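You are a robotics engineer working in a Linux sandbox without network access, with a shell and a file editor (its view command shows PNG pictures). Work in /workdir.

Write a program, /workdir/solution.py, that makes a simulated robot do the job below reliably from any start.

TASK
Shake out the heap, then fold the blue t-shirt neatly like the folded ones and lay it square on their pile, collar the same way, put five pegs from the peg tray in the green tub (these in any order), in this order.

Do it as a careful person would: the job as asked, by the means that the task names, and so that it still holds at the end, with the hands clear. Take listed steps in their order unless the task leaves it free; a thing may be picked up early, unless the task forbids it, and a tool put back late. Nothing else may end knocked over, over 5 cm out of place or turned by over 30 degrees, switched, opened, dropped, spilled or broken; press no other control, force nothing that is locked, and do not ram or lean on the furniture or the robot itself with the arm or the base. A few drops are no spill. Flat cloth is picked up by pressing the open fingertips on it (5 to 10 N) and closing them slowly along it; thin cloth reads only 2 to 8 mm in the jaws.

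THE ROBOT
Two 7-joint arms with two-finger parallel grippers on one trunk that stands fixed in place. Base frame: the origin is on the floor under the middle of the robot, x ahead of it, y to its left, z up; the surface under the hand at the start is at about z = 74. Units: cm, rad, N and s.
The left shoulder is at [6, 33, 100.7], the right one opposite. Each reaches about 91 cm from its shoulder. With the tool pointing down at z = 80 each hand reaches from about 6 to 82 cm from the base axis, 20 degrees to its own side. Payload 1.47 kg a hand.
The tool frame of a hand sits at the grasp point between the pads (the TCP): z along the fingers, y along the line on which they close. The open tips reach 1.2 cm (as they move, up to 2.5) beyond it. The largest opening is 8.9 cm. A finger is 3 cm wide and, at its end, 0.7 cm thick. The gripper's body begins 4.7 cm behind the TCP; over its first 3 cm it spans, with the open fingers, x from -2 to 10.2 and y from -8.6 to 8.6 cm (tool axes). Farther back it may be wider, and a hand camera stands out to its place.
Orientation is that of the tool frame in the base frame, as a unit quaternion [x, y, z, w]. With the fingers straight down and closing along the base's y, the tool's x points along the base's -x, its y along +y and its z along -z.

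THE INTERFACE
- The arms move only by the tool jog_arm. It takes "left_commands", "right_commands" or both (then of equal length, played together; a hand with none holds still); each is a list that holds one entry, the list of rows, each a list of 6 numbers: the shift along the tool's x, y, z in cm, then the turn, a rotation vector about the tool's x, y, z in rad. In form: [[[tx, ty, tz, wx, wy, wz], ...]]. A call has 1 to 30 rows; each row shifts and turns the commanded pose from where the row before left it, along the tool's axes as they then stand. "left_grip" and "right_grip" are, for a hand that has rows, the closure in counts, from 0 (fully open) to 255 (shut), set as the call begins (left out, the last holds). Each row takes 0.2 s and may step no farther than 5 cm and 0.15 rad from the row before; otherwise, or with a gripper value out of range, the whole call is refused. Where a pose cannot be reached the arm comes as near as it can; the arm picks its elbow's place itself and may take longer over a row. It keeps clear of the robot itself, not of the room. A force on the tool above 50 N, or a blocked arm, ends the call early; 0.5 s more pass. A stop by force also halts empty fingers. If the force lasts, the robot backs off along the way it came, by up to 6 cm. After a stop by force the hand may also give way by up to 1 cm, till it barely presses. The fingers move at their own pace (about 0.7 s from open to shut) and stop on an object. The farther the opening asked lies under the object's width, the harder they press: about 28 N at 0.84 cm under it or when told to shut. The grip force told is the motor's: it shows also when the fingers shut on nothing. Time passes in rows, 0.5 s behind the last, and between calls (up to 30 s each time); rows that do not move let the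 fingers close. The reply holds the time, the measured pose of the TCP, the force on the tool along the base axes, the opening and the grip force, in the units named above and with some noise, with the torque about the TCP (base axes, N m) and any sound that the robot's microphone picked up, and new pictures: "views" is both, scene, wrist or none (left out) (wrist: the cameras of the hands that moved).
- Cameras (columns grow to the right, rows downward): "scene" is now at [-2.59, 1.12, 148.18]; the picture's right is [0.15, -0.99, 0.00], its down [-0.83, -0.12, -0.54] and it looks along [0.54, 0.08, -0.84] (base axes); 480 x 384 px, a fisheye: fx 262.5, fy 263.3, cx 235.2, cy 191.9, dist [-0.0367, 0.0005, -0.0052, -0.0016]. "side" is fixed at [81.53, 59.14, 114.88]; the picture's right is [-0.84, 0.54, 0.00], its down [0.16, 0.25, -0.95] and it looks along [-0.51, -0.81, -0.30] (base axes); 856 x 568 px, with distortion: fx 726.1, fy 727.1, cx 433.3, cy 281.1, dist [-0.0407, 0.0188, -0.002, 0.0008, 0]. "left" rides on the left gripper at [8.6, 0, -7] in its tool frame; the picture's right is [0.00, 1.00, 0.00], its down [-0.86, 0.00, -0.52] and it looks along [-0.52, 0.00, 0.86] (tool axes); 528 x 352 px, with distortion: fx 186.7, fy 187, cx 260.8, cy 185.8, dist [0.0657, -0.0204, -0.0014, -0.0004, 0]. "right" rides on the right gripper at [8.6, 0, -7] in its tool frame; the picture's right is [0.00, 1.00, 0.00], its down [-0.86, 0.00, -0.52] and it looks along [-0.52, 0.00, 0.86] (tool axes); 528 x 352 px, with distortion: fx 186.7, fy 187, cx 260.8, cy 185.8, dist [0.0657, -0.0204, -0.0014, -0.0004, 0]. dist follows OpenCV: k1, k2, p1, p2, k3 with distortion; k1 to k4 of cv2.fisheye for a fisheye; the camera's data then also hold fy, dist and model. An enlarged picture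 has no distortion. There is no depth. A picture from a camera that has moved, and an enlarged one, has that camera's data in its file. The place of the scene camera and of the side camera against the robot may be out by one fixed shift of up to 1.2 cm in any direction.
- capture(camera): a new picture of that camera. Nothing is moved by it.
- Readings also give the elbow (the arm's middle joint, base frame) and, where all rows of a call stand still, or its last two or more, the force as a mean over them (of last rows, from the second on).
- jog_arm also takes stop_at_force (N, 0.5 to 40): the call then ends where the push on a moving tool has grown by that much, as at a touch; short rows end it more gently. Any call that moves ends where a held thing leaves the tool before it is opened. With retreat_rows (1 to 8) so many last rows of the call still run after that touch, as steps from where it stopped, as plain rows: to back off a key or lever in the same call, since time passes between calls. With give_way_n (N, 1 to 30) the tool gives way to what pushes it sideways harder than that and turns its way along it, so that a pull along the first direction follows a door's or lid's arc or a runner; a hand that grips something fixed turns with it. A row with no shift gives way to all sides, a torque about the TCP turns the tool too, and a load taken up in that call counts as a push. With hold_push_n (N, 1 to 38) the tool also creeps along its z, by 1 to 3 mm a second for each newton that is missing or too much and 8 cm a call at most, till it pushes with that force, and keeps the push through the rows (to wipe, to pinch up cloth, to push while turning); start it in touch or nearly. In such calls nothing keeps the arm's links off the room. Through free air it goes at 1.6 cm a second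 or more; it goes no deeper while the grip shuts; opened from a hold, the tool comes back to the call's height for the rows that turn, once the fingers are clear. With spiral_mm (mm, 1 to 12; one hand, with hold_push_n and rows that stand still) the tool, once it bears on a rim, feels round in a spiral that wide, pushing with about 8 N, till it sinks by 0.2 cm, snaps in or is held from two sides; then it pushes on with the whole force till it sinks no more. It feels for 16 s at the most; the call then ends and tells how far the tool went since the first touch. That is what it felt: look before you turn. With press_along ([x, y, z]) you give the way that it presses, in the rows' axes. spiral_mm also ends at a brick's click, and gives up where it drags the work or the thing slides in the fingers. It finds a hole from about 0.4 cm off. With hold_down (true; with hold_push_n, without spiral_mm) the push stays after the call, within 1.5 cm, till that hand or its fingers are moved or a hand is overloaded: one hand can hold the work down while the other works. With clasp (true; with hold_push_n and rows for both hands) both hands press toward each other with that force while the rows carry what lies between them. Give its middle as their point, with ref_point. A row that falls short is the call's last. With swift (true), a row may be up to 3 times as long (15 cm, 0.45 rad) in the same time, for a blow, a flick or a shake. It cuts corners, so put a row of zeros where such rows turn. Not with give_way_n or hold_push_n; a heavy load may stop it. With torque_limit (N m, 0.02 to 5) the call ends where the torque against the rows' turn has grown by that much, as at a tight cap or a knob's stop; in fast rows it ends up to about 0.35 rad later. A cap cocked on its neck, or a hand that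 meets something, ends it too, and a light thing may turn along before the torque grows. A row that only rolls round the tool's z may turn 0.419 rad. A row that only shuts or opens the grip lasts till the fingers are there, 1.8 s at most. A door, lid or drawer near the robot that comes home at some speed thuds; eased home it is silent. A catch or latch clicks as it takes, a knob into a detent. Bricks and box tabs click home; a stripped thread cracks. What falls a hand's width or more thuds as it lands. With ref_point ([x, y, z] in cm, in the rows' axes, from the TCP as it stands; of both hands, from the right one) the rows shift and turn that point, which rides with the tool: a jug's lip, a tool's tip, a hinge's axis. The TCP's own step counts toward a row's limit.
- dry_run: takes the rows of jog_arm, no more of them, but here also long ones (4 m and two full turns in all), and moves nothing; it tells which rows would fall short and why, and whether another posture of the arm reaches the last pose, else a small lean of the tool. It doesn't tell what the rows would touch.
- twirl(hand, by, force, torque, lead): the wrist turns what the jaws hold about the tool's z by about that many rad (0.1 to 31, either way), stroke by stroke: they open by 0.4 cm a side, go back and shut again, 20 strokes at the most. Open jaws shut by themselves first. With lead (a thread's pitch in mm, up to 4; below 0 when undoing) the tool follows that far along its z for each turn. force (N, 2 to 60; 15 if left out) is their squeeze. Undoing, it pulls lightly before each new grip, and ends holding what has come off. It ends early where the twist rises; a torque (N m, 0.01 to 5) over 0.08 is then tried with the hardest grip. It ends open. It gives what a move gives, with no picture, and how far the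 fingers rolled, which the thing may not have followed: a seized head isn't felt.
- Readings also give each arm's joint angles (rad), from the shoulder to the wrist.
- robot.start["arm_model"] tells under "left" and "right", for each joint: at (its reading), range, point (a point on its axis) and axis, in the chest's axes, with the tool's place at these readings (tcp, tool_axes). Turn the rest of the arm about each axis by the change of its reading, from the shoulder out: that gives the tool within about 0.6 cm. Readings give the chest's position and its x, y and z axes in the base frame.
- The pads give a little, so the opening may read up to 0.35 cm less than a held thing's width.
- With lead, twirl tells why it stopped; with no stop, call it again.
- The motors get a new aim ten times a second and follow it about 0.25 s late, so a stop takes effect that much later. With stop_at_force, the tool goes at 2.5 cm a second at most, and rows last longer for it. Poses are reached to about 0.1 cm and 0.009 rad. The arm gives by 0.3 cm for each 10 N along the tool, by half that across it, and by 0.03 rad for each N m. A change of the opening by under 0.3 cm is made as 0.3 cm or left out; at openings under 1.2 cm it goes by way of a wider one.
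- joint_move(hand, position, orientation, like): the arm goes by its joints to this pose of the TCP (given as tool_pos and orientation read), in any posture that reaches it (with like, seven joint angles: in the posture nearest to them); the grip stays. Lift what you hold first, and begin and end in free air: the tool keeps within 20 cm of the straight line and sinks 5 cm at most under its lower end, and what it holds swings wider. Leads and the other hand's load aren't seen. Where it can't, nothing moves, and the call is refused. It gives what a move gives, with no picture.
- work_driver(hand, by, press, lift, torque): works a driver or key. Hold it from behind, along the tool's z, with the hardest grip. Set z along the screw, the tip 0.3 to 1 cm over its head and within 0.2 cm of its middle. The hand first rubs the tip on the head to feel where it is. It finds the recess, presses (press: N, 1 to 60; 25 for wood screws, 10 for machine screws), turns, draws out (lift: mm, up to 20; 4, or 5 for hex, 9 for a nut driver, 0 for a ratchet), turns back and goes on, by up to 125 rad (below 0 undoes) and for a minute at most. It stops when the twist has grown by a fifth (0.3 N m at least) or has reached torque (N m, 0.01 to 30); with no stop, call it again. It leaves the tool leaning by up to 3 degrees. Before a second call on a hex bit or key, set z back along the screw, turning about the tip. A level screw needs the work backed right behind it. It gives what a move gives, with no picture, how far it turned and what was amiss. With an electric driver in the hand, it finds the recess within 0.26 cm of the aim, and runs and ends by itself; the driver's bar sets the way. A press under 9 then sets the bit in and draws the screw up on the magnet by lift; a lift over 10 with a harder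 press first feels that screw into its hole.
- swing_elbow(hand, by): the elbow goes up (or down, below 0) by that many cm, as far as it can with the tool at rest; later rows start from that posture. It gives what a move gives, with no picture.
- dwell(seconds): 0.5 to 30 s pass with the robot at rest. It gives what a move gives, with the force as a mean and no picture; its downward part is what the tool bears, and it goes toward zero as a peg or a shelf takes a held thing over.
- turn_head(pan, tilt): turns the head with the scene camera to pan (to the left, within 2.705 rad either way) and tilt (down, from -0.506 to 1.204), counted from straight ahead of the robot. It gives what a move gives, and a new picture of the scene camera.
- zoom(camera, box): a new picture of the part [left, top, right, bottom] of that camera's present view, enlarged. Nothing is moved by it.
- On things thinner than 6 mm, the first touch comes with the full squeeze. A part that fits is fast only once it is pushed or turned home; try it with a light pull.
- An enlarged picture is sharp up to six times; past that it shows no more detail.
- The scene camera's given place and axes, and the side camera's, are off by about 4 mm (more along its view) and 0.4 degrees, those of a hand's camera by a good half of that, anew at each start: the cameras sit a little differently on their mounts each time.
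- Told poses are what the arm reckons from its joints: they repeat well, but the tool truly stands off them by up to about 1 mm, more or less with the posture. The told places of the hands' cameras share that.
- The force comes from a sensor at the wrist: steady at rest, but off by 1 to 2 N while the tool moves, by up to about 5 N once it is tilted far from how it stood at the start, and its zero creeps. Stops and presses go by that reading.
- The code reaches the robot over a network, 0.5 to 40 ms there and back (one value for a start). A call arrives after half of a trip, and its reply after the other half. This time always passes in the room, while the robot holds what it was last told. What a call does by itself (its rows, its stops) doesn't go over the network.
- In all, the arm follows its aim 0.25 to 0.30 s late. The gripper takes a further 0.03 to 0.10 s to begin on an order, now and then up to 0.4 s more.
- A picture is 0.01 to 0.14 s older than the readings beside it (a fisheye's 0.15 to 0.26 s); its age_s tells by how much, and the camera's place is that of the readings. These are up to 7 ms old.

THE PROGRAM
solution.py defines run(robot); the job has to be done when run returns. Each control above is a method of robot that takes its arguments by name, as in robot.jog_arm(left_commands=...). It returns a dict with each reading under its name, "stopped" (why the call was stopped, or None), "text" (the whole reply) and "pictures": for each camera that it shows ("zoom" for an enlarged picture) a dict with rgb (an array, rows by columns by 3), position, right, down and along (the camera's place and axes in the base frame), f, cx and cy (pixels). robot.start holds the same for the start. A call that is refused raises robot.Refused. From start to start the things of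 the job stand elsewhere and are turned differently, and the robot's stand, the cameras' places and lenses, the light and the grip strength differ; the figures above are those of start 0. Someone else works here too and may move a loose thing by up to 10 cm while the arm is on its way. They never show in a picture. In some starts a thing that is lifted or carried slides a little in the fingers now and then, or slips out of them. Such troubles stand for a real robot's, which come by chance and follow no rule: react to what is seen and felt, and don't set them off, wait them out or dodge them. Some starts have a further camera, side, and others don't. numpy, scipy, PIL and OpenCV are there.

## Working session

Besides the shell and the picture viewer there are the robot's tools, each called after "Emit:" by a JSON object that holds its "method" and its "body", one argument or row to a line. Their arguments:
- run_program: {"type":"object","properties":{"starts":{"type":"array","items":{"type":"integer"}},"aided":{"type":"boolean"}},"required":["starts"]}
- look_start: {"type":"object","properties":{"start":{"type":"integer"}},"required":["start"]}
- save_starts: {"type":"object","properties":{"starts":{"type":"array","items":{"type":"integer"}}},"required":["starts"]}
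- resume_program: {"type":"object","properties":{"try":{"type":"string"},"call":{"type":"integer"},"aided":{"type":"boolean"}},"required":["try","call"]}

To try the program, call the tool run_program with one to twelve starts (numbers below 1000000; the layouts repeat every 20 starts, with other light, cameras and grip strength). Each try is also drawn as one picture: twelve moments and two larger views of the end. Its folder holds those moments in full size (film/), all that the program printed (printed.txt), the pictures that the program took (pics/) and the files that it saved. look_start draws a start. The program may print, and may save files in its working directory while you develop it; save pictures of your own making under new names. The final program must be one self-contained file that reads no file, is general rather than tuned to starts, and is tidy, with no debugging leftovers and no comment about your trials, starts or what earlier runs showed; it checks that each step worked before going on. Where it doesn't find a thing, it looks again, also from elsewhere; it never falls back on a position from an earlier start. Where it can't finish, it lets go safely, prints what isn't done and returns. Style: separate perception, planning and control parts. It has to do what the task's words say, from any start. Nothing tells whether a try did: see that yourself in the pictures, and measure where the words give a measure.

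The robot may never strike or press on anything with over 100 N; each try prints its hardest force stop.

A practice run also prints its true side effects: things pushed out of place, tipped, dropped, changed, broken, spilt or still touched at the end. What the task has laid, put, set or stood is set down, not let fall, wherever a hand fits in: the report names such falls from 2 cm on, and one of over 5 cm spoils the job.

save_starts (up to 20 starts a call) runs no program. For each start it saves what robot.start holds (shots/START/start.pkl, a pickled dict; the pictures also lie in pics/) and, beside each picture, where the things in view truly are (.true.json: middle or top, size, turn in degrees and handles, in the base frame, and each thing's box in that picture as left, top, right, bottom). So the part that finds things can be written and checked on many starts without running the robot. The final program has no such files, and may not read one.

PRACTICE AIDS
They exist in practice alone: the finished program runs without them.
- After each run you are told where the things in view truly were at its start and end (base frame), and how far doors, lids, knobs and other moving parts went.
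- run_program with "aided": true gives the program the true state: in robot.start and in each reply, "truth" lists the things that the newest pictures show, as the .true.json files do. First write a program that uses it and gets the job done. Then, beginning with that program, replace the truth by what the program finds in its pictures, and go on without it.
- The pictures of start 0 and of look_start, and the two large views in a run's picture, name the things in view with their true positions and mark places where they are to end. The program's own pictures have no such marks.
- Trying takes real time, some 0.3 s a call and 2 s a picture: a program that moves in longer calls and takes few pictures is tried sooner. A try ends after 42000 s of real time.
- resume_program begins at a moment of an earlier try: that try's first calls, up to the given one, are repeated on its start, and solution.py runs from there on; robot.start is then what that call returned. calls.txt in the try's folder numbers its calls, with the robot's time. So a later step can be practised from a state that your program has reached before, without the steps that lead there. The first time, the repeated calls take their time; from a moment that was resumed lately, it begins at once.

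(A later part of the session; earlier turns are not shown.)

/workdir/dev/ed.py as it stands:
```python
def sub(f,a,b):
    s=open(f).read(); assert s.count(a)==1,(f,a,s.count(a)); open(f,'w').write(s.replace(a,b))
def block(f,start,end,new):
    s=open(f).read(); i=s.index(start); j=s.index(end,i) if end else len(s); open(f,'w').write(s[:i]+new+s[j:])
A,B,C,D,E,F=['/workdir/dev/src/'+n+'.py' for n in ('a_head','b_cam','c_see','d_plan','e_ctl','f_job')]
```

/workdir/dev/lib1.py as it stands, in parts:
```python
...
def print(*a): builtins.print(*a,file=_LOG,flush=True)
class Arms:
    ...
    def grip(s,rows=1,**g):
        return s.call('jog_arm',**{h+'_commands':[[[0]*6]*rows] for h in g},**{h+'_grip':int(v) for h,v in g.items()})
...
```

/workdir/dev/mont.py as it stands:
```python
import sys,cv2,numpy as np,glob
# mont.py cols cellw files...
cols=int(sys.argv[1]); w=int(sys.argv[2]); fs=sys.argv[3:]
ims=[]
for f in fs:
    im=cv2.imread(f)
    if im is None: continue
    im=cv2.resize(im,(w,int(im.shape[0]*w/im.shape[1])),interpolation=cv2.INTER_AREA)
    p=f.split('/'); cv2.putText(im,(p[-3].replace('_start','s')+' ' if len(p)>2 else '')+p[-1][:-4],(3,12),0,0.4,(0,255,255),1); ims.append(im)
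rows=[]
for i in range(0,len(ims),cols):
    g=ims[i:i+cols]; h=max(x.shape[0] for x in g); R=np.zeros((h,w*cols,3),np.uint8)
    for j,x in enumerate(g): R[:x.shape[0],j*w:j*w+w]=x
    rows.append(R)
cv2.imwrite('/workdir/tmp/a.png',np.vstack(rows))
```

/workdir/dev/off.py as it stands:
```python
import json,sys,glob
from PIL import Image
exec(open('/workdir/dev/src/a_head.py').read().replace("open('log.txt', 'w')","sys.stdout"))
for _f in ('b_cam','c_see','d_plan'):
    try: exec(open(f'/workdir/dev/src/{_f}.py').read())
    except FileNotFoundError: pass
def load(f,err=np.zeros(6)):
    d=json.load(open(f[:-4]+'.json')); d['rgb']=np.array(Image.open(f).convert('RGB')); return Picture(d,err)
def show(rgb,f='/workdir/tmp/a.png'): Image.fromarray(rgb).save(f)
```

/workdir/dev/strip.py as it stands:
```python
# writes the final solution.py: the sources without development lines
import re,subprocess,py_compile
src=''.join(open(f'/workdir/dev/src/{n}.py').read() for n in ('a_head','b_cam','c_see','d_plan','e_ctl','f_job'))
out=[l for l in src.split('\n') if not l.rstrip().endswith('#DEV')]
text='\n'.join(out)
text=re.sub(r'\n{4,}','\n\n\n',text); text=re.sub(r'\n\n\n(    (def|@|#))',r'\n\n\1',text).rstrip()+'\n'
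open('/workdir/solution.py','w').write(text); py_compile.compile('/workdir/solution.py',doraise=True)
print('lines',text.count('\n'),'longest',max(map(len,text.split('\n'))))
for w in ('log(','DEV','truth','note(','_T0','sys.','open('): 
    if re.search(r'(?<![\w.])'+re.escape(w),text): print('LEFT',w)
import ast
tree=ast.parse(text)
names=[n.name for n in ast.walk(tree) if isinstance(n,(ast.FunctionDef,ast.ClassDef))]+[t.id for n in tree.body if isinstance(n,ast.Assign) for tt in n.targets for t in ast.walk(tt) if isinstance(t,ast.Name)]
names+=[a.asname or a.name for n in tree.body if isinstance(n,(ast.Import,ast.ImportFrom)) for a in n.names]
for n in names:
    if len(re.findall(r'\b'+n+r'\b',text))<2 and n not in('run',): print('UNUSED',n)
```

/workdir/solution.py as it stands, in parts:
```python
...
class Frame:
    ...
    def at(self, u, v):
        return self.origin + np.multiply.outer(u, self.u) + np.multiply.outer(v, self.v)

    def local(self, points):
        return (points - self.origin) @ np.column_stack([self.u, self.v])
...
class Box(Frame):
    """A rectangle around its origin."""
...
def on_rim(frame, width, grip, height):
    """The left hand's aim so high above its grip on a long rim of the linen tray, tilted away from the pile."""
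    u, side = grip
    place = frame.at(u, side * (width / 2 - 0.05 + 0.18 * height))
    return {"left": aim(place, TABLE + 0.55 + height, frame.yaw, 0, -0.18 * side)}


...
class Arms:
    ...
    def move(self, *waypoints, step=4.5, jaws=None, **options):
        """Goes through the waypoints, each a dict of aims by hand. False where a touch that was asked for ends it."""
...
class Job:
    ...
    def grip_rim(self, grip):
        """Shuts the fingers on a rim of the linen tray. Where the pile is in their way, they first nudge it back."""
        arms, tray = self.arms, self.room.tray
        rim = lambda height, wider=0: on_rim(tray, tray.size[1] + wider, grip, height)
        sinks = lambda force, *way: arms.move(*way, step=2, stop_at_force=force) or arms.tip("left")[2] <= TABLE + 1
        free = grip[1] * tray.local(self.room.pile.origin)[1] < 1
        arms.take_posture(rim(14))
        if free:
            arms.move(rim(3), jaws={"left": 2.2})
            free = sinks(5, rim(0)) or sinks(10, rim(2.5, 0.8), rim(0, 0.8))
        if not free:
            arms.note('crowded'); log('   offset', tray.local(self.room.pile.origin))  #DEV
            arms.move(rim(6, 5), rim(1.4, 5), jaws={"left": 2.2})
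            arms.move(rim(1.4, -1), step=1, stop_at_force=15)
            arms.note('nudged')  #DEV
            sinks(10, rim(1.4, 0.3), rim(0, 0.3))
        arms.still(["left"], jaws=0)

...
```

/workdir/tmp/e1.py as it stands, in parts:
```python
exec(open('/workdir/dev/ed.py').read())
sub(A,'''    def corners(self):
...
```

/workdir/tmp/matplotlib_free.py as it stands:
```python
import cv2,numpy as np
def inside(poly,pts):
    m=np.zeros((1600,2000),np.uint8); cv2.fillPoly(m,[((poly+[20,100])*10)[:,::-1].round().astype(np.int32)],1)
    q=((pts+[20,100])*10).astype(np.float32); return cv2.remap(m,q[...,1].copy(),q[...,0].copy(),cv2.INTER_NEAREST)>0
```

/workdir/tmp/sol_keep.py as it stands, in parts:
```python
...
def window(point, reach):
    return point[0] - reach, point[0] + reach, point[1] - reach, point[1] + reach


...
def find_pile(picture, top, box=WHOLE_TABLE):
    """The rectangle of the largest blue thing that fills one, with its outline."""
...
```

Emit:
{"method": "run_program", "body": {
  "starts": [7,27,47,6,26,46,11,16,36,0],
  "aided": true
}}

```text
start 7: the program crashed; ended at 365 s after 185 calls; force stops 0; side effects: none; picture: runs/047_start7/film.png
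truly, at the start (base frame, cm): blue t-shirt middle [51.3, 5.2, 78.4], its own corners (two of the hem, then the upper outer ends) [[60.8, 6.1, 74.5], [50.3, 3.3, 74.2], [59.3, 17.8, 75.1], [58.3, -0.8, 74.1]], the middle of its top edge [40.4, 8.3, 74.5], 12% lying open; peg middle [32.7, -45.8, 75.3], turned -84.0 degrees; tub top [49.8, -33.6, 74.4], turned -105.0 degrees; peg middle [31.6, -41.8, 75.3], turned -91.0 degrees; peg middle [30.9, -29.9, 75.3], turned -81.0 degrees; peg middle [33.0, -37.7, 75.3], turned -83.0 degrees; peg middle [31.9, -33.8, 75.3], turned -90.0 degrees; green tub middle [49.8, -33.6, 77.0], turned -105.0 degrees; peg tray middle [32.2, -37.8, 74.6], turned -86.0 degrees; laundry basket middle [77.0, -50.5, 78.0], turned -92.0 degrees
truly, at the end (base frame, cm): blue t-shirt middle [51.3, 5.2, 78.3], its own corners (two of the hem, then the upper outer ends) [[60.8, 6.1, 74.5], [50.3, 3.3, 74.2], [58.8, 18.5, 75.0], [58.3, -0.8, 74.1]], the middle of its top edge [40.4, 8.3, 74.5], 12% lying open; peg middle [32.7, -45.8, 75.3], turned -84.0 degrees; tub top [49.8, -33.6, 74.4], turned -105.0 degrees; peg middle [31.6, -41.8, 75.3], turned -91.0 degrees; peg middle [30.9, -29.9, 75.3], turned -81.0 degrees; peg middle [33.0, -37.7, 75.3], turned -83.0 degrees; peg middle [31.9, -33.8, 75.3], turned -90.0 degrees; folded t-shirt middle [51.5, 53.1, 77.4], turned -91.0 degrees; green tub middle [49.8, -33.6, 77.0], turned -105.0 degrees; folded t-shirt middle [52.5, 53.1, 75.4], turned -90.0 degrees; linen tray middle [51.8, 52.9, 74.6], turned -91.0 degrees; peg tray middle [32.2, -37.8, 74.6], turned -86.0 degrees
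Traceback (most recent call last):
  File "solution.py", line 1929, in run
    raise RuntimeError('end of the tray practice')
RuntimeError: end of the tray practice

start 27: the program crashed; ended at 346 s after 170 calls; force stops 0; side effects: none; picture: runs/047_start27/film.png
truly, at the start (base frame, cm): blue t-shirt middle [51.3, 5.2, 78.4], its own corners (two of the hem, then the upper outer ends) [[60.8, 6.1, 74.5], [50.3, 3.3, 74.2], [59.3, 17.8, 75.1], [58.3, -0.8, 74.1]], the middle of its top edge [40.4, 8.3, 74.5], 12% lying open; peg middle [32.7, -45.8, 75.3], turned -84.0 degrees; tub top [49.8, -33.6, 74.4], turned -105.0 degrees; peg middle [31.6, -41.8, 75.3], turned -91.0 degrees; peg middle [30.9, -29.9, 75.3], turned -81.0 degrees; peg middle [33.0, -37.7, 75.3], turned -83.0 degrees; peg middle [31.9, -33.8, 75.3], turned -90.0 degrees; green tub middle [49.8, -33.6, 77.0], turned -105.0 degrees; peg tray middle [32.2, -37.8, 74.6], turned -86.0 degrees
truly, at the end (base frame, cm): blue t-shirt middle [51.3, 5.2, 78.4], its own corners (two of the hem, then the upper outer ends) [[60.8, 6.1, 74.5], [50.3, 3.3, 74.2], [59.3, 17.8, 75.1], [58.3, -0.8, 74.1]], the middle of its top edge [40.4, 8.3, 74.5], 12% lying open; peg middle [32.7, -45.8, 75.3], turned -84.0 degrees; tub top [49.8, -33.6, 74.4], turned -105.0 degrees; peg middle [31.6, -41.8, 75.3], turned -91.0 degrees; peg middle [30.9, -29.9, 75.3], turned -81.0 degrees; peg middle [33.0, -37.7, 75.3], turned -83.0 degrees; peg middle [31.9, -33.8, 75.3], turned -90.0 degrees; folded t-shirt middle [52.7, 52.9, 77.4], turned -89.0 degrees; green tub middle [49.8, -33.6, 77.0], turned -105.0 degrees; folded t-shirt middle [54.0, 52.1, 75.4], turned -90.0 degrees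; peg tray middle [32.2, -37.8, 74.6], turned -86.0 degrees; linen tray middle [53.3, 52.6, 74.6], turned -90.0 degrees
Traceback (most recent call last):
  File "solution.py", line 1929, in run
    raise RuntimeError('end of the tray practice')
RuntimeError: end of the tray practice

start 47: the program crashed; ended at 161 s after 109 calls; force stops 0; side effects: ts linen was pushed out of place; picture: runs/047_start47/film.png
truly, at the start (base frame, cm): blue t-shirt middle [51.3, 5.2, 78.4], its own corners (two of the hem, then the upper outer ends) [[60.8, 6.1, 74.5], [50.3, 3.3, 74.2], [59.3, 17.8, 75.1], [58.3, -0.8, 74.1]], the middle of its top edge [40.4, 8.3, 74.5], 12% lying open; peg middle [32.7, -45.8, 75.3], turned -84.0 degrees; tub top [49.8, -33.6, 74.4], turned -105.0 degrees; peg middle [31.6, -41.8, 75.3], turned -91.0 degrees; peg middle [30.9, -29.9, 75.3], turned -81.0 degrees; peg middle [33.0, -37.7, 75.3], turned -83.0 degrees; peg middle [31.9, -33.8, 75.3], turned -90.0 degrees; green tub middle [49.8, -33.6, 77.0], turned -105.0 degrees; peg tray middle [32.2, -37.8, 74.6], turned -86.0 degrees
truly, at the end (base frame, cm): blue t-shirt middle [51.3, 5.2, 78.4], its own corners (two of the hem, then the upper outer ends) [[60.8, 6.1, 74.5], [50.3, 3.3, 74.2], [59.3, 17.8, 75.1], [58.3, -0.8, 74.1]], the middle of its top edge [40.4, 8.3, 74.5], 12% lying open; peg middle [32.7, -45.8, 75.3], turned -84.0 degrees; tub top [49.8, -33.6, 74.4], turned -105.0 degrees; peg middle [31.6, -41.8, 75.3], turned -91.0 degrees; peg middle [30.9, -29.9, 75.3], turned -81.0 degrees; peg middle [33.0, -37.7, 75.3], turned -83.0 degrees; peg middle [31.9, -33.8, 75.3], turned -90.0 degrees; green tub middle [49.8, -33.6, 77.0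], turned -105.0 degrees; folded t-shirt middle [54.5, 40.9, 77.4], turned -1.0 degrees; peg tray middle [32.2, -37.8, 74.6], turned -86.0 degrees; folded t-shirt middle [53.7, 42.2, 75.4], turned -1.0 degrees; linen tray middle [54.5, 41.3, 74.6], turned -1.0 degrees
Traceback (most recent call last):
  File "solution.py", line 1929, in run
    raise RuntimeError('end of the tray practice')
RuntimeError: end of the tray practice

start 6: the program crashed; ended at 352 s after 182 calls; force stops 0; side effects: none; picture: runs/047_start6/film.png
truly, at the start (base frame, cm): blue t-shirt middle [51.3, 5.2, 78.4], its own corners (two of the hem, then the upper outer ends) [[60.8, 6.1, 74.5], [50.3, 3.3, 74.2], [59.3, 17.8, 75.1], [58.3, -0.8, 74.1]], the middle of its top edge [40.4, 8.3, 74.5], 12% lying open; peg middle [33.0, -31.1, 75.3], turned 81.0 degrees; tub top [52.6, -37.7, 74.4], turned -86.0 degrees; peg middle [32.9, -39.2, 75.3], turned 83.0 degrees; peg middle [33.0, -35.1, 75.3], turned 74.0 degrees; peg middle [35.4, -23.4, 75.3], turned 80.0 degrees; peg middle [35.4, -27.5, 75.3], turned 73.0 degrees; peg tray middle [33.8, -31.2, 74.6], turned 78.0 degrees; green tub middle [52.6, -37.7, 77.0], turned -86.0 degrees
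truly, at the end (base frame, cm): blue t-shirt middle [51.3, 5.2, 78.4], its own corners (two of the hem, then the upper outer ends) [[60.8, 6.1, 74.5], [50.3, 3.3, 74.2], [59.3, 17.8, 75.1], [58.3, -0.8, 74.1]], the middle of its top edge [40.4, 8.3, 74.5], 12% lying open; peg middle [33.0, -31.1, 75.3], turned 81.0 degrees; tub top [52.6, -37.7, 74.4], turned -86.0 degrees; peg middle [32.9, -39.2, 75.3], turned 83.0 degrees; peg middle [33.0, -35.1, 75.3], turned 74.0 degrees; peg middle [35.4, -23.4, 75.3], turned 80.0 degrees; peg middle [35.4, -27.5, 75.3], turned 73.0 degrees; folded t-shirt middle [48.9, 55.1, 77.4], turned -94.0 degrees; folded t-shirt middle [50.1, 53.7, 75.4], turned -94.0 degrees; green tub middle [52.6, -37.7, 77.0], turned -86.0 degrees; peg tray middle [33.8, -31.2, 74.6], turned 78.0 degrees; linen tray middle [49.3, 54.7, 74.6], turned -94.0 degrees
Traceback (most recent call last):
  File "solution.py", line 1929, in run
    raise RuntimeError('end of the tray practice')
RuntimeError: end of the tray practice

start 26: the program crashed; ended at 348 s after 180 calls; force stops 0; side effects: none; picture: runs/047_start26/film.png
truly, at the start (base frame, cm): blue t-shirt middle [51.3, 5.2, 78.4], its own corners (two of the hem, then the upper outer ends) [[60.8, 6.1, 74.5], [50.3, 3.3, 74.2], [59.3, 17.8, 75.1], [58.3, -0.8, 74.1]], the middle of its top edge [40.4, 8.3, 74.5], 12% lying open; peg middle [33.0, -31.1, 75.3], turned 81.0 degrees; tub top [52.6, -37.7, 74.4], turned -86.0 degrees; peg middle [32.9, -39.2, 75.3], turned 83.0 degrees; peg middle [33.0, -35.1, 75.3], turned 74.0 degrees; peg middle [35.4, -23.4, 75.3], turned 80.0 degrees; peg middle [35.4, -27.5, 75.3], turned 73.0 degrees; green tub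 middle [52.6, -37.7, 77.0], turned -86.0 degrees; peg tray middle [33.8, -31.2, 74.6], turned 78.0 degrees
truly, at the end (base frame, cm): blue t-shirt middle [51.3, 5.2, 78.4], its own corners (two of the hem, then the upper outer ends) [[60.8, 6.1, 74.5], [50.3, 3.3, 74.2], [59.3, 17.8, 75.1], [58.3, -0.8, 74.1]], the middle of its top edge [40.4, 8.3, 74.5], 12% lying open; peg middle [33.0, -31.1, 75.3], turned 81.0 degrees; tub top [52.6, -37.7, 74.4], turned -86.0 degrees; peg middle [32.9, -39.2, 75.3], turned 83.0 degrees; peg middle [33.0, -35.1, 75.3], turned 74.0 degrees; peg middle [35.4, -23.4, 75.3], turned 80.0 degrees; peg middle [35.4, -27.5, 75.3], turned 73.0 degrees; folded t-shirt middle [49.3, 53.8, 77.4], turned -93.0 degrees; folded t-shirt middle [50.5, 52.7, 75.4], turned -93.0 degrees; green tub middle [52.6, -37.7, 77.0], turned -86.0 degrees; peg tray middle [33.8, -31.2, 74.6], turned 78.0 degrees; linen tray middle [49.7, 53.5, 74.6], turned -94.0 degrees
Traceback (most recent call last):
  File "solution.py", line 1929, in run
    raise RuntimeError('end of the tray practice')
RuntimeError: end of the tray practice

start 46: the program crashed; ended at 340 s after 170 calls; force stops 0; side effects: none; picture: runs/047_start46/film.png
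truly, at the start (base frame, cm): blue t-shirt middle [51.3, 5.2, 78.4], its own corners (two of the hem, then the upper outer ends) [[60.8, 6.1, 74.5], [50.3, 3.3, 74.2], [59.3, 17.8, 75.1], [58.3, -0.8, 74.1]], the middle of its top edge [40.4, 8.3, 74.5], 12% lying open; peg middle [33.0, -31.1, 75.3], turned 81.0 degrees; tub top [52.6, -37.7, 74.4], turned -86.0 degrees; peg middle [32.9, -39.2, 75.3], turned 83.0 degrees; peg middle [33.0, -35.1, 75.3], turned 74.0 degrees; peg middle [35.4, -23.4, 75.3], turned 80.0 degrees; peg middle [35.4, -27.5, 75.3], turned 73.0 degrees; green tub middle [52.6, -37.7, 77.0], turned -86.0 degrees; peg tray middle [33.8, -31.2, 74.6], turned 78.0 degrees
truly, at the end (base frame, cm): blue t-shirt middle [51.3, 5.2, 78.4], its own corners (two of the hem, then the upper outer ends) [[60.8, 6.1, 74.5], [50.3, 3.3, 74.2], [59.3, 17.8, 75.1], [58.3, -0.8, 74.1]], the middle of its top edge [40.4, 8.3, 74.5], 12% lying open; peg middle [33.0, -31.1, 75.3], turned 81.0 degrees; tub top [52.6, -37.7, 74.4], turned -86.0 degrees; peg middle [32.9, -39.2, 75.3], turned 83.0 degrees; peg middle [33.0, -35.1, 75.3], turned 74.0 degrees; peg middle [35.4, -23.4, 75.3], turned 80.0 degrees; peg middle [35.4, -27.5, 75.3], turned 73.0 degrees; folded t-shirt middle [48.4, 54.3, 77.4], turned -92.0 degrees; folded t-shirt middle [49.7, 53.7, 75.4], turned -92.0 degrees; green tub middle [52.6, -37.7, 77.0], turned -86.0 degrees; peg tray middle [33.8, -31.2, 74.6], turned 78.0 degrees; linen tray middle [49.0, 54.0, 74.6], turned -93.0 degrees
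Traceback (most recent call last):
  File "solution.py", line 1929, in run
    raise RuntimeError('end of the tray practice')
RuntimeError: end of the tray practice

start 11: the program crashed; ended at 352 s after 167 calls; force stops 0; side effects: none; picture: runs/047_start11/film.png
truly, at the start (base frame, cm): blue t-shirt middle [54.7, 4.7, 78.4], its own corners (two of the hem, then the upper outer ends) [[45.2, 3.8, 74.5], [55.7, 6.5, 74.2], [46.7, -8.0, 75.1], [47.7, 10.7, 74.1]], the middle of its top edge [65.6, 1.5, 74.5], 12% lying open; peg middle [36.7, -58.8, 75.3], turned 89.0 degrees; tub top [55.1, -38.9, 74.4], turned -87.0 degrees; peg middle [37.9, -46.9, 75.3], turned 79.0 degrees; peg middle [36.3, -54.8, 75.3], turned 80.0 degrees; peg middle [35.9, -50.7, 75.3], turned 87.0 degrees; peg middle [37.5, -42.8, 75.3], turned 86.0 degrees; peg tray middle [36.7, -50.8, 74.6], turned 84.0 degrees; green tub middle [55.1, -38.9, 77.0], turned -87.0 degrees
truly, at the end (base frame, cm): blue t-shirt middle [54.5, 4.6, 78.2], its own corners (two of the hem, then the upper outer ends) [[45.2, 3.7, 74.5], [55.7, 6.6, 74.1], [46.8, -8.4, 75.2], [47.6, 10.6, 74.1]], the middle of its top edge [65.7, 1.5, 74.5], 12% lying open; peg middle [36.7, -58.8, 75.3], turned 89.0 degrees; tub top [55.1, -38.9, 74.4], turned -87.0 degrees; peg middle [37.9, -46.9, 75.3], turned 79.0 degrees; peg middle [36.3, -54.8, 75.3], turned 80.0 degrees; peg middle [35.9, -50.7, 75.3], turned 87.0 degrees; peg middle [37.5, -42.8, 75.3], turned 86.0 degrees; folded t-shirt middle [58.5, 45.8, 77.4], turned -86.0 degrees; green tub middle [55.1, -38.9, 77.0], turned -87.0 degrees; folded t-shirt middle [59.6, 45.6, 75.4], turned -86.0 degrees; linen tray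 middle [59.0, 45.6, 74.6], turned -86.0 degrees; peg tray middle [36.7, -50.8, 74.6], turned 84.0 degrees
Traceback (most recent call last):
  File "solution.py", line 1929, in run
    raise RuntimeError('end of the tray practice')
RuntimeError: end of the tray practice

start 16: the program crashed; ended at 334 s after 167 calls; force stops 0; side effects: none; picture: runs/047_start16/film.png
truly, at the start (base frame, cm): blue t-shirt middle [49.7, 9.7, 78.4], its own corners (two of the hem, then the upper outer ends) [[40.2, 8.8, 74.5], [50.7, 11.5, 74.2], [41.7, -3.0, 75.1], [42.7, 15.6, 74.1]], the middle of its top edge [60.6, 6.5, 74.5], 12% lying open; peg middle [35.8, -23.8, 75.3], turned 70.0 degrees; tub top [52.9, -31.2, 74.4], turned -84.0 degrees; peg middle [31.3, -35.0, 75.3], turned 64.0 degrees; peg middle [32.1, -31.0, 75.3], turned 71.0 degrees; peg middle [30.6, -39.0, 75.3], turned 73.0 degrees; peg middle [35.0, -27.9, 75.3], turned 63.0 degrees; green tub middle [52.9, -31.2, 77.0], turned -84.0 degrees; peg tray middle [32.8, -31.3, 74.6], turned 68.0 degrees
truly, at the end (base frame, cm): blue t-shirt middle [49.7, 9.7, 78.4], its own corners (two of the hem, then the upper outer ends) [[40.2, 8.8, 74.5], [50.7, 11.5, 74.2], [41.7, -3.0, 75.1], [42.7, 15.6, 74.1]], the middle of its top edge [60.6, 6.5, 74.5], 12% lying open; peg middle [35.8, -23.8, 75.3], turned 70.0 degrees; tub top [52.9, -31.2, 74.4], turned -84.0 degrees; peg middle [31.3, -35.0, 75.3], turned 64.0 degrees; peg middle [32.1, -31.0, 75.3], turned 71.0 degrees; peg middle [30.6, -39.0, 75.3], turned 73.0 degrees; peg middle [35.0, -27.9, 75.3], turned 63.0 degrees; folded t-shirt middle [47.8, 53.3, 77.4], turned -92.0 degrees; folded t-shirt middle [49.2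, 52.5, 75.4], turned -93.0 degrees; green tub middle [52.9, -31.2, 77.0], turned -84.0 degrees; linen tray middle [48.5, 52.9, 74.6], turned -93.0 degrees; peg tray middle [32.8, -31.3, 74.6], turned 68.0 degrees
Traceback (most recent call last):
  File "solution.py", line 1929, in run
    raise RuntimeError('end of the tray practice')
RuntimeError: end of the tray practice

start 36: the program crashed; ended at 359 s after 188 calls; force stops 0; side effects: none; picture: runs/047_start36/film.png
truly, at the start (base frame, cm): blue t-shirt middle [49.7, 9.7, 78.4], its own corners (two of the hem, then the upper outer ends) [[40.2, 8.8, 74.5], [50.7, 11.5, 74.2], [41.7, -3.0, 75.1], [42.7, 15.6, 74.1]], the middle of its top edge [60.6, 6.5, 74.5], 12% lying open; peg middle [35.8, -23.8, 75.3], turned 70.0 degrees; tub top [52.9, -31.2, 74.4], turned -84.0 degrees; peg middle [31.3, -35.0, 75.3], turned 64.0 degrees; peg middle [32.1, -31.0, 75.3], turned 71.0 degrees; peg middle [30.6, -39.0, 75.3], turned 73.0 degrees; peg middle [35.0, -27.9, 75.3], turned 63.0 degrees; peg tray middle [32.8, -31.3, 74.6], turned 68.0 degrees; green tub middle [52.9, -31.2, 77.0], turned -84.0 degrees
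truly, at the end (base frame, cm): blue t-shirt middle [49.7, 9.7, 78.4], its own corners (two of the hem, then the upper outer ends) [[40.2, 8.8, 74.5], [50.7, 11.5, 74.2], [41.7, -3.0, 75.1], [42.7, 15.6, 74.1]], the middle of its top edge [60.6, 6.5, 74.5], 12% lying open; peg middle [35.8, -23.8, 75.3], turned 70.0 degrees; tub top [52.9, -31.2, 74.4], turned -84.0 degrees; peg middle [31.3, -35.0, 75.3], turned 64.0 degrees; peg middle [32.1, -31.0, 75.3], turned 71.0 degrees; peg middle [30.6, -39.0, 75.3], turned 73.0 degrees; peg middle [35.0, -27.9, 75.3], turned 63.0 degrees; folded t-shirt middle [47.6, 52.6, 77.4], turned -93.0 degrees; folded t-shirt middle [48.8, 52.5, 75.4], turned -93.0 degrees; green tub middle [52.9, -31.2, 77.0], turned -84.0 degrees; linen tray middle [48.0, 52.7, 74.6], turned -93.0 degrees; peg tray middle [32.8, -31.3, 74.6], turned 68.0 degrees
Traceback (most recent call last):
  File "solution.py", line 1929, in run
    raise RuntimeError('end of the tray practice')
RuntimeError: end of the tray practice

start 0: the program crashed; ended at 334 s after 164 calls; force stops 0; side effects: none; picture: runs/047_start0/film.png
truly, at the start (base frame, cm): blue t-shirt middle [56.3, 10.1, 78.4], its own corners (two of the hem, then the upper outer ends) [[65.8, 11.0, 74.5], [55.3, 8.3, 74.2], [64.3, 22.8, 75.1], [63.3, 4.2, 74.1]], the middle of its top edge [45.4, 13.3, 74.5], 12% lying open; peg middle [40.6, -37.0, 75.3], turned -94.0 degrees; tub top [56.5, -30.6, 74.4], turned -90.0 degrees; peg middle [40.5, -25.0, 75.3], turned -84.0 degrees; peg middle [42.2, -33.0, 75.3], turned -86.0 degrees; peg middle [41.3, -29.0, 75.3], turned -93.0 degrees; peg middle [41.4, -41.0, 75.3], turned -87.0 degrees; peg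 tray middle [41.4, -33.0, 74.6], turned -89.0 degrees; green tub middle [56.5, -30.6, 77.0], turned -90.0 degrees
truly, at the end (base frame, cm): blue t-shirt middle [56.3, 10.2, 78.4], its own corners (two of the hem, then the upper outer ends) [[65.8, 11.0, 74.5], [55.3, 8.3, 74.2], [64.3, 22.8, 75.1], [63.3, 4.2, 74.1]], the middle of its top edge [45.4, 13.3, 74.5], 12% lying open; peg middle [40.6, -37.0, 75.3], turned -94.0 degrees; tub top [56.5, -30.6, 74.4], turned -90.0 degrees; peg middle [40.5, -25.0, 75.3], turned -84.0 degrees; peg middle [42.2, -33.0, 75.3], turned -86.0 degrees; peg middle [41.3, -29.0, 75.3], turned -93.0 degrees; peg middle [41.4, -41.0, 75.3], turned -87.0 degrees; peg tray middle [41.4, -33.0, 74.6], turned -89.0 degrees; folded t-shirt middle [50.7, 58.3, 77.4], turned -95.0 degrees; folded t-shirt middle [51.9, 57.4, 75.4], turned -95.0 degrees; green tub middle [56.5, -30.6, 77.0], turned -90.0 degrees; linen tray middle [51.3, 58.0, 74.6], turned -95.0 degrees
Traceback (most recent call last):
  File "solution.py", line 1929, in run
    raise RuntimeError('end of the tray practice')
RuntimeError: end of the tray practice
```

```bash
cd /workdir; cp tmp/final_v8.py solution.py; grep -vE "hem \[|torque" runs/047_start47/log.txt | sed -E 's/ R \[.*//' | cut -c1-190 | head -70; for s in 7 27 6 26 46 11 16 36 0; do echo == $s; grep -E "CASE|pushed|crowded|nudged|\] rim|RESULT|seen" runs/047_start$s/log.txt | sed -E 's/ R \[.*//; s/^\[[^]]*\] //; s/   seen.*/seen/; s/rim L \[[^]]* ([0-9.]+) ?\] ([0-9.]+).*/r\1\/\2/; s/crowded.*/CROWD/; s/nudged L [^]]*\] [0-9.]+/n/; s/TRUTH pushed//; s/[^ ]fol[^ ]*//g' | tr '\n' ' ' | sed 's/CASE/\nCASE/g'; echo; done
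```

```text
survey edge 22.2 top 78.29 pile <[51.1 52.6] 3.1 [34.3 27.1]> tray <[51.1 52.8] 1.9 [36.3 33.4]> pegs <[ 32.5 -37.5] 3.3 [14.8 20.7]> tub <[ 49.9 -33.4] -15.1 [12.1 14.8]> middle <[22.2  5.4
VARIANT None
   anchors [array([-1.6, -0.1,  0. ]), array([-0.3,  0.2,  0. ])] [ 0.4 -0.2  0.2] [ 0.2 -0.1 -0.4]
TRUTH start [['fol', [50.9, 52.7, 77.4], -88.0], ['fol', [52.1, 53.1, 75.4], -88.0], ['lin', [51.4, 52.7, 74.6], -88.0]]
   pile <[51.3 52.7] 2.9 [34.2 27.1]> tray <[51.3 52.8] 2.3 [36.2 33.4]>
[33 37.5s 59] rim L [38.  35.5 74.5] 0.48 [-0.3  0.1 -0.1]
[34 41.5s 69] slid tray L [31.1 30.8 74.9] 0.48 [ 1.2  1.2 -4.7]
[36 59.5s 137] slid tray L [72.  24.9 74.9] 0.53 [ 1.4  1.2 -4.5]
[42 68.0s 150] rim L [51.6 54.6 74.6] 0.48 [ 2.8 -1.1  0.2]
[43 73.4s 164] slid tray L [41.4 48.  74.7] 0.44 [ 1.9 -0.2 -3. ]
[44 77.2s 174] slid tray L [37.8 41.1 75. ] 0.44 [ 1.3 -0.6 -4.4]
[50 87.9s 186] rim L [71.2 40.8 74.4] 0.44 [ 0.8  0.  -0.1]
[51 92.4s 197] slid tray L [61.3 40.8 74.9] 0.48 [ 1.4 -0.1 -4.6]
   pile <[44.8 41.9] 90.0 [34.4 27. ]> tray <[44.6 41.9] 89.4 [36.2 33.4]>
CASE side -1 by 2.0 look True
TRUTH pushed [['fol', [42.4, 41.8, 77.4], 0.0], ['fol', [43.6, 43.1, 75.4], -1.0], ['lin', [44.5, 42.1, 74.6], -1.0]]
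[69 120.2s 235] rim L [61.2 41.7 74.5] 0.48 [ 0.4  0.4 -0.1]
[70 124.7s 246] slid tray L [71.2 40.8 74.8] 0.44 [-2.5 -0.4 -4.2]
[73 130.0s 253] crowded L [35.3 41.1 88.5] 2.39 [0.1 0.  0.3]
   offset [0.  1.9]
[75 133.1s 257] nudged L [38. 41. 76.] 2.37 [-1.   0.8  0.8]
[77 135.8s 263] rim L [37.6 41.1 75.2] 0.0 [-0.7  0.1  3.7]
RESULT the pile can't be made out
TRUTH back [['fol', [54.5, 40.9, 77.4], -1.0], ['fol', [53.7, 42.2, 75.4], -1.0], ['lin', [54.5, 41.3, 74.6], -1.0]]
Traceback (most recent call last):
  File "solution.py", line 1918, in run
    job.bring_pile(cloth)
    ~~~~~~~~~~~~~~^^^^^^^
  File "solution.py", line 1641, in bring_pile
    room.pile, room.tray = self.see_pile(room.pile, room.top)
                           ~~~~~~~~~~~~~^^^^^^^^^^^^^^^^^^^^^
  File "solution.py", line 1210, in see_pile
    pile, picture = self.home_in("left", find, "the pile", guess, top + 27, ahead=6)
                    ~~~~~~~~~~~~^^^^^^^^^^^^^^^^^^^^^^^^^^^^^^^^^^^^^^^^^^^^^^^^^^^^
  File "solution.py", line 1204, in home_in
    raise Trouble(name + " can't be made out")
<run_path>.Trouble: the pile can't be made out

== 7
r74.5/0.49 r74.5/0.51 r74.5/0.49 
CASE side -1 by 2.0 look False  [[ [42.4, 41.6, 77.4], 0.0], [ [43.5, 42.7, 75.4], 0.0], ['lin', [44.6, 41.9, 74.6], 1.0]] r74.6/0.49 CROWD n [-1.1  0.2  0.7] r75.1/0.0 seen r74.7/0.43 r74.6/0.43 seen RESULT None r74.6/0.43 r74.6/0.51 r74.6/0.43 
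CASE side 1 by 1.0 look True  [[ [45.7, 41.8, 77.4], -2.0], [ [44.6, 42.9, 75.4], -1.0], ['lin', [44.5, 42.0, 74.6], -1.0]] CROWD n [1.1 0.1 0.3] r74.5/0.49 r74.6/0.49 r74.6/0.43 seen RESULT None 
== 27
r74.5/0.48 r74.7/0.52 r74.5/0.48 
CASE side -1 by 1.5 look True  [[ [43.1, 41.3, 77.4], 0.0], [ [44.3, 42.6, 75.4], -1.0], ['lin', [44.7, 41.7, 74.6], 0.0]] r74.5/0.48 CROWD n [-0.9 -0.4  0.2] r74.6/0.48 r74.5/0.44 seen RESULT None r74.5/0.48 r74.7/0.48 r74.5/0.48 
CASE side 1 by 2.0 look True  [[ [46.6, 40.7, 77.4], 0.0], [ [45.6, 42.1, 75.4], -1.0], ['lin', [44.7, 41.2, 74.6], 0.0]] CROWD n [0.1 0.1 0.9] r74.4/0.48 r74.6/0.44 CROWD n [-0.4 -0.2  0.5] r74.5/0.44 seen RESULT None 
== 6
r74.6/0.43 r74.7/0.49 r74.4/0.49 
CASE side -1 by 2.0 look True  [[ [42.6, 41.7, 77.4], 0.0], [ [43.8, 42.9, 75.4], 0.0], ['lin', [44.7, 42.0, 74.6], 0.0]] r74.5/0.49 CROWD n [-1.1 -0.3  0.1] r74.7/0.43 r74.7/0.43 seen r74.5/0.49 seen RESULT None r74.5/0.49 r74.7/0.49 r74.4/0.49 
CASE side 1 by 2.0 look False  [[ [46.5, 41.9, 77.4], -1.0], [ [45.3, 43.1, 75.4], 0.0], ['lin', [44.5, 42.3, 74.6], 0.0]] CROWD n [ 1.5 -0.2  0.4] r74.4/0.49 r74.6/0.49 r74.5/0.43 seen RESULT None 
== 26
r74.5/0.48 r74.8/0.48 r74.5/0.48 
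CASE side -1 by 1.0 look True  [[ [43.4, 41.6, 77.4], 1.0], [ [44.3, 42.7, 75.4], 0.0], ['lin', [44.8, 42.0, 74.6], 1.0]] r74.5/0.48 CROWD n [-1.2  0.6  0.1] r74.7/0.44 r74.5/0.44 seen RESULT None r74.5/0.48 seen r74.5/0.48 r74.6/0.48 r74.7/0.44 
CASE side 1 by 2.0 look True  [[ [46.6, 42.1, 77.4], -1.0], [ [45.6, 43.4, 75.4], -2.0], ['lin', [44.8, 42.5, 74.6], -2.0]] CROWD n [ 0.4 -0.2  0.8] r74.4/0.48 r74.7/0.44 CROWD n [-0.6 -0.4  0.4] r74.5/0.44 seen RESULT None 
== 46
r74.5/0.48 r74.7/0.48 r74.5/0.48 
CASE side -1 by 1.5 look False  [[ [43.1, 41.7, 77.4], -1.0], [ [44.3, 43.0, 75.4], -2.0], ['lin', [44.7, 42.1, 74.6], -1.0]] r74.5/0.48 CROWD n [-1.4  0.6  0.6] r74.6/0.48 r74.6/0.44 seen RESULT None r74.6/0.48 r74.6/0.48 r74.5/0.48 
CASE side 1 by 1.5 look True  [[ [46.2, 41.3, 77.4], -1.0], [ [45.1, 42.7, 75.4], -1.0], ['lin', [44.7, 41.8, 74.6], -1.0]] CROWD n [ 1.2 -0.2  0.5] r74.6/0.48 r74.6/0.48 CROWD n [-0.1  0.2  0.4] r74.5/0.44 seen RESULT None 
== 11
r74.6/0.48 r74.7/0.48 r74.6/0.44 
CASE side -1 by 1.0 look False  [[ [44.1, 36.0, 77.4], 0.0], [ [45.1, 37.1, 75.4], 0.0], ['lin', [45.4, 36.3, 74.6], 1.0]] r74.6/0.48 r74.7/0.44 r74.5/0.44 seen RESULT None r74.6/0.48 r74.7/0.48 r74.5/0.48 
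CASE side 1 by 2.0 look True  [[ [47.4, 36.0, 77.4], -1.0], [ [46.4, 37.4, 75.4], -1.0], ['lin', [45.5, 36.5, 74.6], -1.0]] CROWD n [ 0.7 -0.2 -0.2] r74.4/0.48 r74.6/0.48 CROWD n [ 0.5 -0.6 -0.1] r74.5/0.4 seen RESULT None 
== 16
r74.5/0.48 r74.7/0.48 r74.5/0.44 
CASE side -1 by 1.0 look True  [[ [43.4, 42.4, 77.4], -1.0], [ [44.5, 43.6, 75.4], -2.0], ['lin', [44.7, 42.7, 74.6], -1.0]] r74.5/0.48 CROWD n [-1.   0.3  0.1] r74.6/0.48 r74.6/0.44 seen RESULT None r74.5/0.48 r74.6/0.48 r74.5/0.44 
CASE side 1 by 1.5 look False  [[ [46.3, 41.8, 77.4], 0.0], [ [45.2, 43.1, 75.4], 0.0], ['lin', [44.8, 42.3, 74.6], 0.0]] CROWD n [1.2 0.1 0. ] r74.6/0.44 r74.6/0.48 r74.6/0.44 seen RESULT None 
== 36
r74.6/0.48 seen r74.5/0.48 r74.6/0.48 r74.5/0.43 
CASE side -1 by 1.5 look False  [[ [43.0, 42.4, 77.4], 1.0], [ [43.9, 43.6, 75.4], 1.0], ['lin', [44.6, 42.8, 74.6], 1.0]] r74.6/0.48 CROWD n [-1.   0.8  0.6] r74.6/0.48 r74.5/0.43 seen RESULT None r74.6/0.48 r74.7/0.48 r74.5/0.43 
CASE side 1 by 1.0 look False  [[ [45.7, 42.1, 77.4], -1.0], [ [44.7, 43.4, 75.4], -1.0], ['lin', [44.7, 42.5, 74.6], 0.0]] r74.5/0.48 seen r74.6/0.48 r74.6/0.48 r74.5/0.43 seen RESULT None 
== 0
r74.5/0.49 r74.7/0.49 r74.6/0.43 
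CASE side -1 by 1.0 look False  [[ [44.3, 46.1, 77.4], 0.0], [ [45.3, 47.4, 75.4], -1.0], ['lin', [45.5, 46.4, 74.6], 0.0]] r74.5/0.49 r74.6/0.49 r74.6/0.43 seen RESULT None r74.5/0.49 r74.7/0.49 r74.5/0.43 
CASE side 1 by 1.5 look False  [[ [46.9, 45.6, 77.4], -1.0], [ [45.9, 47.0, 75.4], -1.0], ['lin', [45.6, 46.1, 74.6], 0.0]] CROWD n [ 0.4 -0.1 -0.1] r74.6/0.49 r74.7/0.49 r74.6/0.43 seen RESULT None 
```

```bash
cd /workdir; p=runs/047_start47/pics; ls $p | grep png | tr '\n' ' '; python3 dev/mont.py 3 528 $(ls $p/*left.png | sed -n 6,8p) $(ls runs/046_start226/pics/*left.png | sed -n 4,9p); cat > tmp/t11.py <<'EOF'
exec(open('/workdir/dev/off.py').read())
import os
# would see_tray's unrestricted window find the pile beside the folded shirt?
for d in sorted(glob.glob('/workdir/runs/04[146]_start*')):
    fs=sorted(glob.glob(d+'/pics/*left.png'))
    for f in fs[1:]:
        p=load(f)
        if p.axes[0][0]>0.9 and p.place[2]>112:
            c=p.place[:2]-[0,14.5]; print(d[-12:],os.path.basename(f),find_pile(p,78.05,window(c,33))); break
EOF
python3 tmp/t11.py
```

```text
000_left.png 000_right.png 000_scene.png 000_side.png 004_scene.png 005_zoom.png 013_left.png 014_zoom.png 015_zoom.png 018_right.png 019_zoom.png 021_right.png 024_right.png 026_zoom.png 028_zoom.png 029_scene.png 030_zoom.png 033_left.png 070_left.png 078_left.png 081_scene.png 102_left.png 104_left.png 106_left.png 108_left.png 110_left.png 112_left.png 116_scene.png 117_zoom.png 120_left.png 122_left.png 124_left.png 126_left.png 129_left.png 131_left.png 044_start109 190_left.png <[45.6 43.1] 89.4 [34.5 27. ]>
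044_start112 201_left.png <[45.7 41.3] 88.6 [35.2 27.5]>
044_start113 260_left.png <[45.3 39. ] 90.0 [34.9 27.2]>
044_start115 201_left.png <[45.3 46.5] 90.0 [35.  27.5]>
044_start121 212_left.png <[46.2 46. ] 90.0 [34.5 27. ]>
044_start123 196_left.png <[45.5 37.6] 88.7 [34.6 27.3]>
044_start126 252_left.png <[44.7 40.5] 91.2 [35.1 27.5]>
044_start128 208_left.png <[45.1 42.9] 89.2 [34.2 27. ]>
044_start130 278_left.png <[44.7 41.1] 89.1 [34.6 27. ]>
044_start134 203_left.png <[45.4 44.7] 89.5 [35.  27.3]>
044_start139 204_left.png <[45.  41.6] 90.0 [34.5 27. ]>
046_start200 198_left.png <[45.7 43.4] 90.0 [34.4 26.8]>
046_start202 201_left.png <[45.1 42.1] 88.3 [34.4 26.9]>
046_start204 201_left.png <[45.7 44.7] 89.8 [34.7 27.3]>
046_start205 207_left.png <[44.9 43. ] 89.3 [34.1 26.8]>
046_start207 516_left.png <[48.7 36.2] 90.0 [34.6 27.2]>
046_start211 213_left.png <[45.2 36.5] 89.1 [34.5 27.2]>
046_start216 198_left.png <[45.3 38.4] 89.6 [35.3 27.5]>
046_start218 195_left.png <[44.9 44.3] 90.0 [34.7 27.3]>
046_start221 201_left.png <[45.6 46. ] 90.0 [35.2 27. ]>
046_start226 196_left.png <[56.2 39.2] 80.9 [34.6 27.1]>
046_start229 204_left.png <[45.9 42.9] 89.9 [34.8 27.3]>
046_start237 200_left.png <[44.8 45.6] 88.0 [34.8 27.4]>
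```

View /workdir/tmp/a.png

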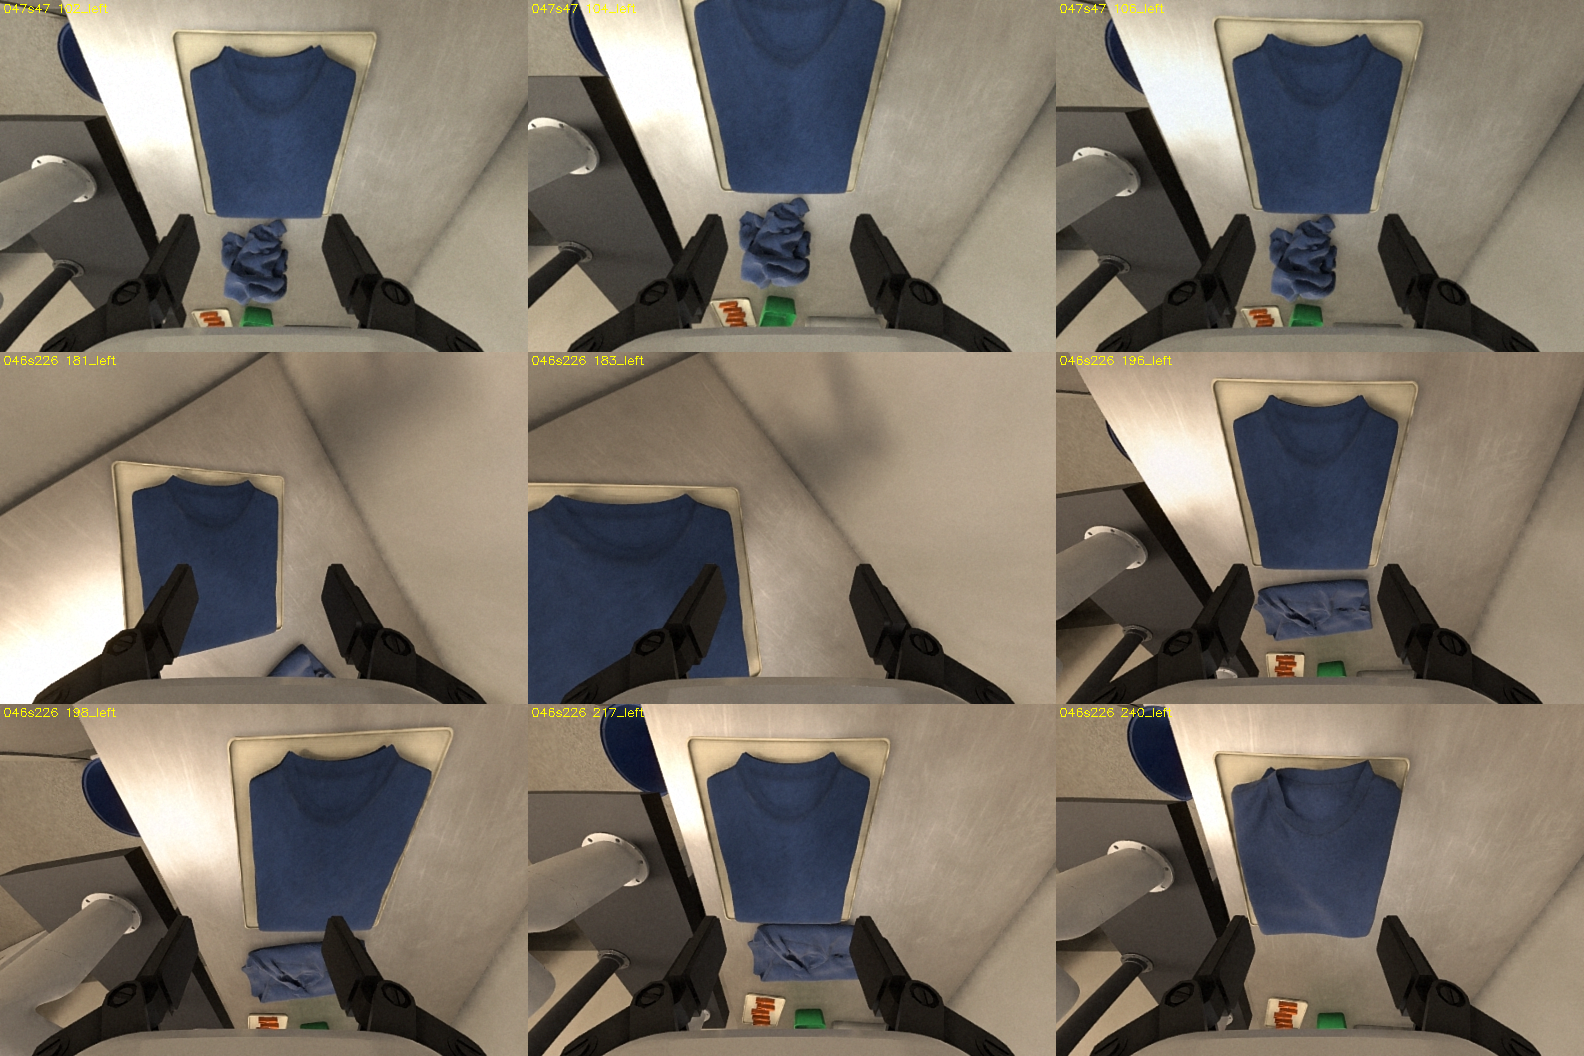

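```bash
cd /workdir; cat > tmp/e9.py <<'EOF'
exec(open('/workdir/dev/ed.py').read())
sub(F, '''        arms, tray = self.arms, self.room.tray
        rim = lambda height, wider=0: on_rim(tray, tray.size[1] + wider, grip, height)
''', '''        arms, tray, pile = self.arms, self.room.tray, self.room.pile
        rim = lambda height, wider=0: on_rim(tray, tray.size[1] + wider, grip, height)
''')
sub(F, '''        free = grip[1] * tray.local(self.room.pile.origin)[1] < 1
''', '''        u, v = tray.local(pile.origin)
        free = grip[1] * v < 1
''')
sub(F, '''            arms.move(rim(1.4, -1), step=1, stop_at_force=15)
''', '''            arms.move(rim(1.4, -1.6), step=1, stop_at_force=15)
            self.room.pile = Box(tray.at(u, 0), pile.yaw, pile.size)
''')
EOF
python3 tmp/e9.py; python3 dev/strip.py; cp solution.py tmp/final_v9.py
# the recovery branch, forced, on the offline stand-in
sed -i 's/free = grip\[1\] \* v < 1/free = False/' solution.py; python3 tmp/fake_final.py 2>&1 | tail -1
cp tmp/final_v9.py solution.py; python3 tmp/fake_final.py 2>&1 | tail -1; diff tmp/final_v8.py solution.py
```

```text
lines 1798 longest 127
rows 439.1 tray <__main__.Box object at 0x7fa3e0578750>
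rows 430.1 tray <__main__.Box object at 0x7f9506a78850>
1519a1520,1537
>     def grip_rim(self, grip):
>         """Shuts the fingers on a rim of the linen tray. Where the pile is in their way, they first nudge it back."""
>         arms, tray, pile = self.arms, self.room.tray, self.room.pile
>         rim = lambda height, wider=0: on_rim(tray, tray.size[1] + wider, grip, height)
>         sinks = lambda force, *way: arms.move(*way, step=2, stop_at_force=force) or arms.tip("left")[2] <= TABLE + 1
>         u, v = tray.local(pile.origin)
>         free = grip[1] * v < 1
>         arms.take_posture(rim(14))
>         if free:
>             arms.move(rim(3), jaws={"left": 2.2})
>             free = sinks(5, rim(0)) or sinks(10, rim(2.5, 0.8), rim(0, 0.8))
>         if not free:
>             arms.move(rim(6, 5), rim(1.4, 5), jaws={"left": 2.2})
>             arms.move(rim(1.4, -1.6), step=1, stop_at_force=15)
>             self.room.pile = Box(tray.at(u, 0), pile.yaw, pile.size)
>             sinks(10, rim(1.4, 0.3), rim(0, 0.3))
>         arms.still(["left"], jaws=0)
> 
1523c1541
<         rim = lambda frame, height, wider=0: on_rim(frame, tray.size[1] + wider, grip, height)
---
>         rim = lambda frame, height: on_rim(frame, tray.size[1], grip, height)
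1525,1529c1543
<         arms.take_posture(rim(tray, 14))
<         arms.move(rim(tray, 3), jaws={"left": 2.2})
<         if not arms.move(rim(tray, 0), step=2, stop_at_force=5) and arms.tip("left")[2] > TABLE + 1:
<             arms.move(rim(tray, 2.5, 0.8), rim(tray, 0, 0.8), step=2, stop_at_force=10)
<         arms.still(["left"], jaws=0)
---
>         self.grip_rim(grip)
```

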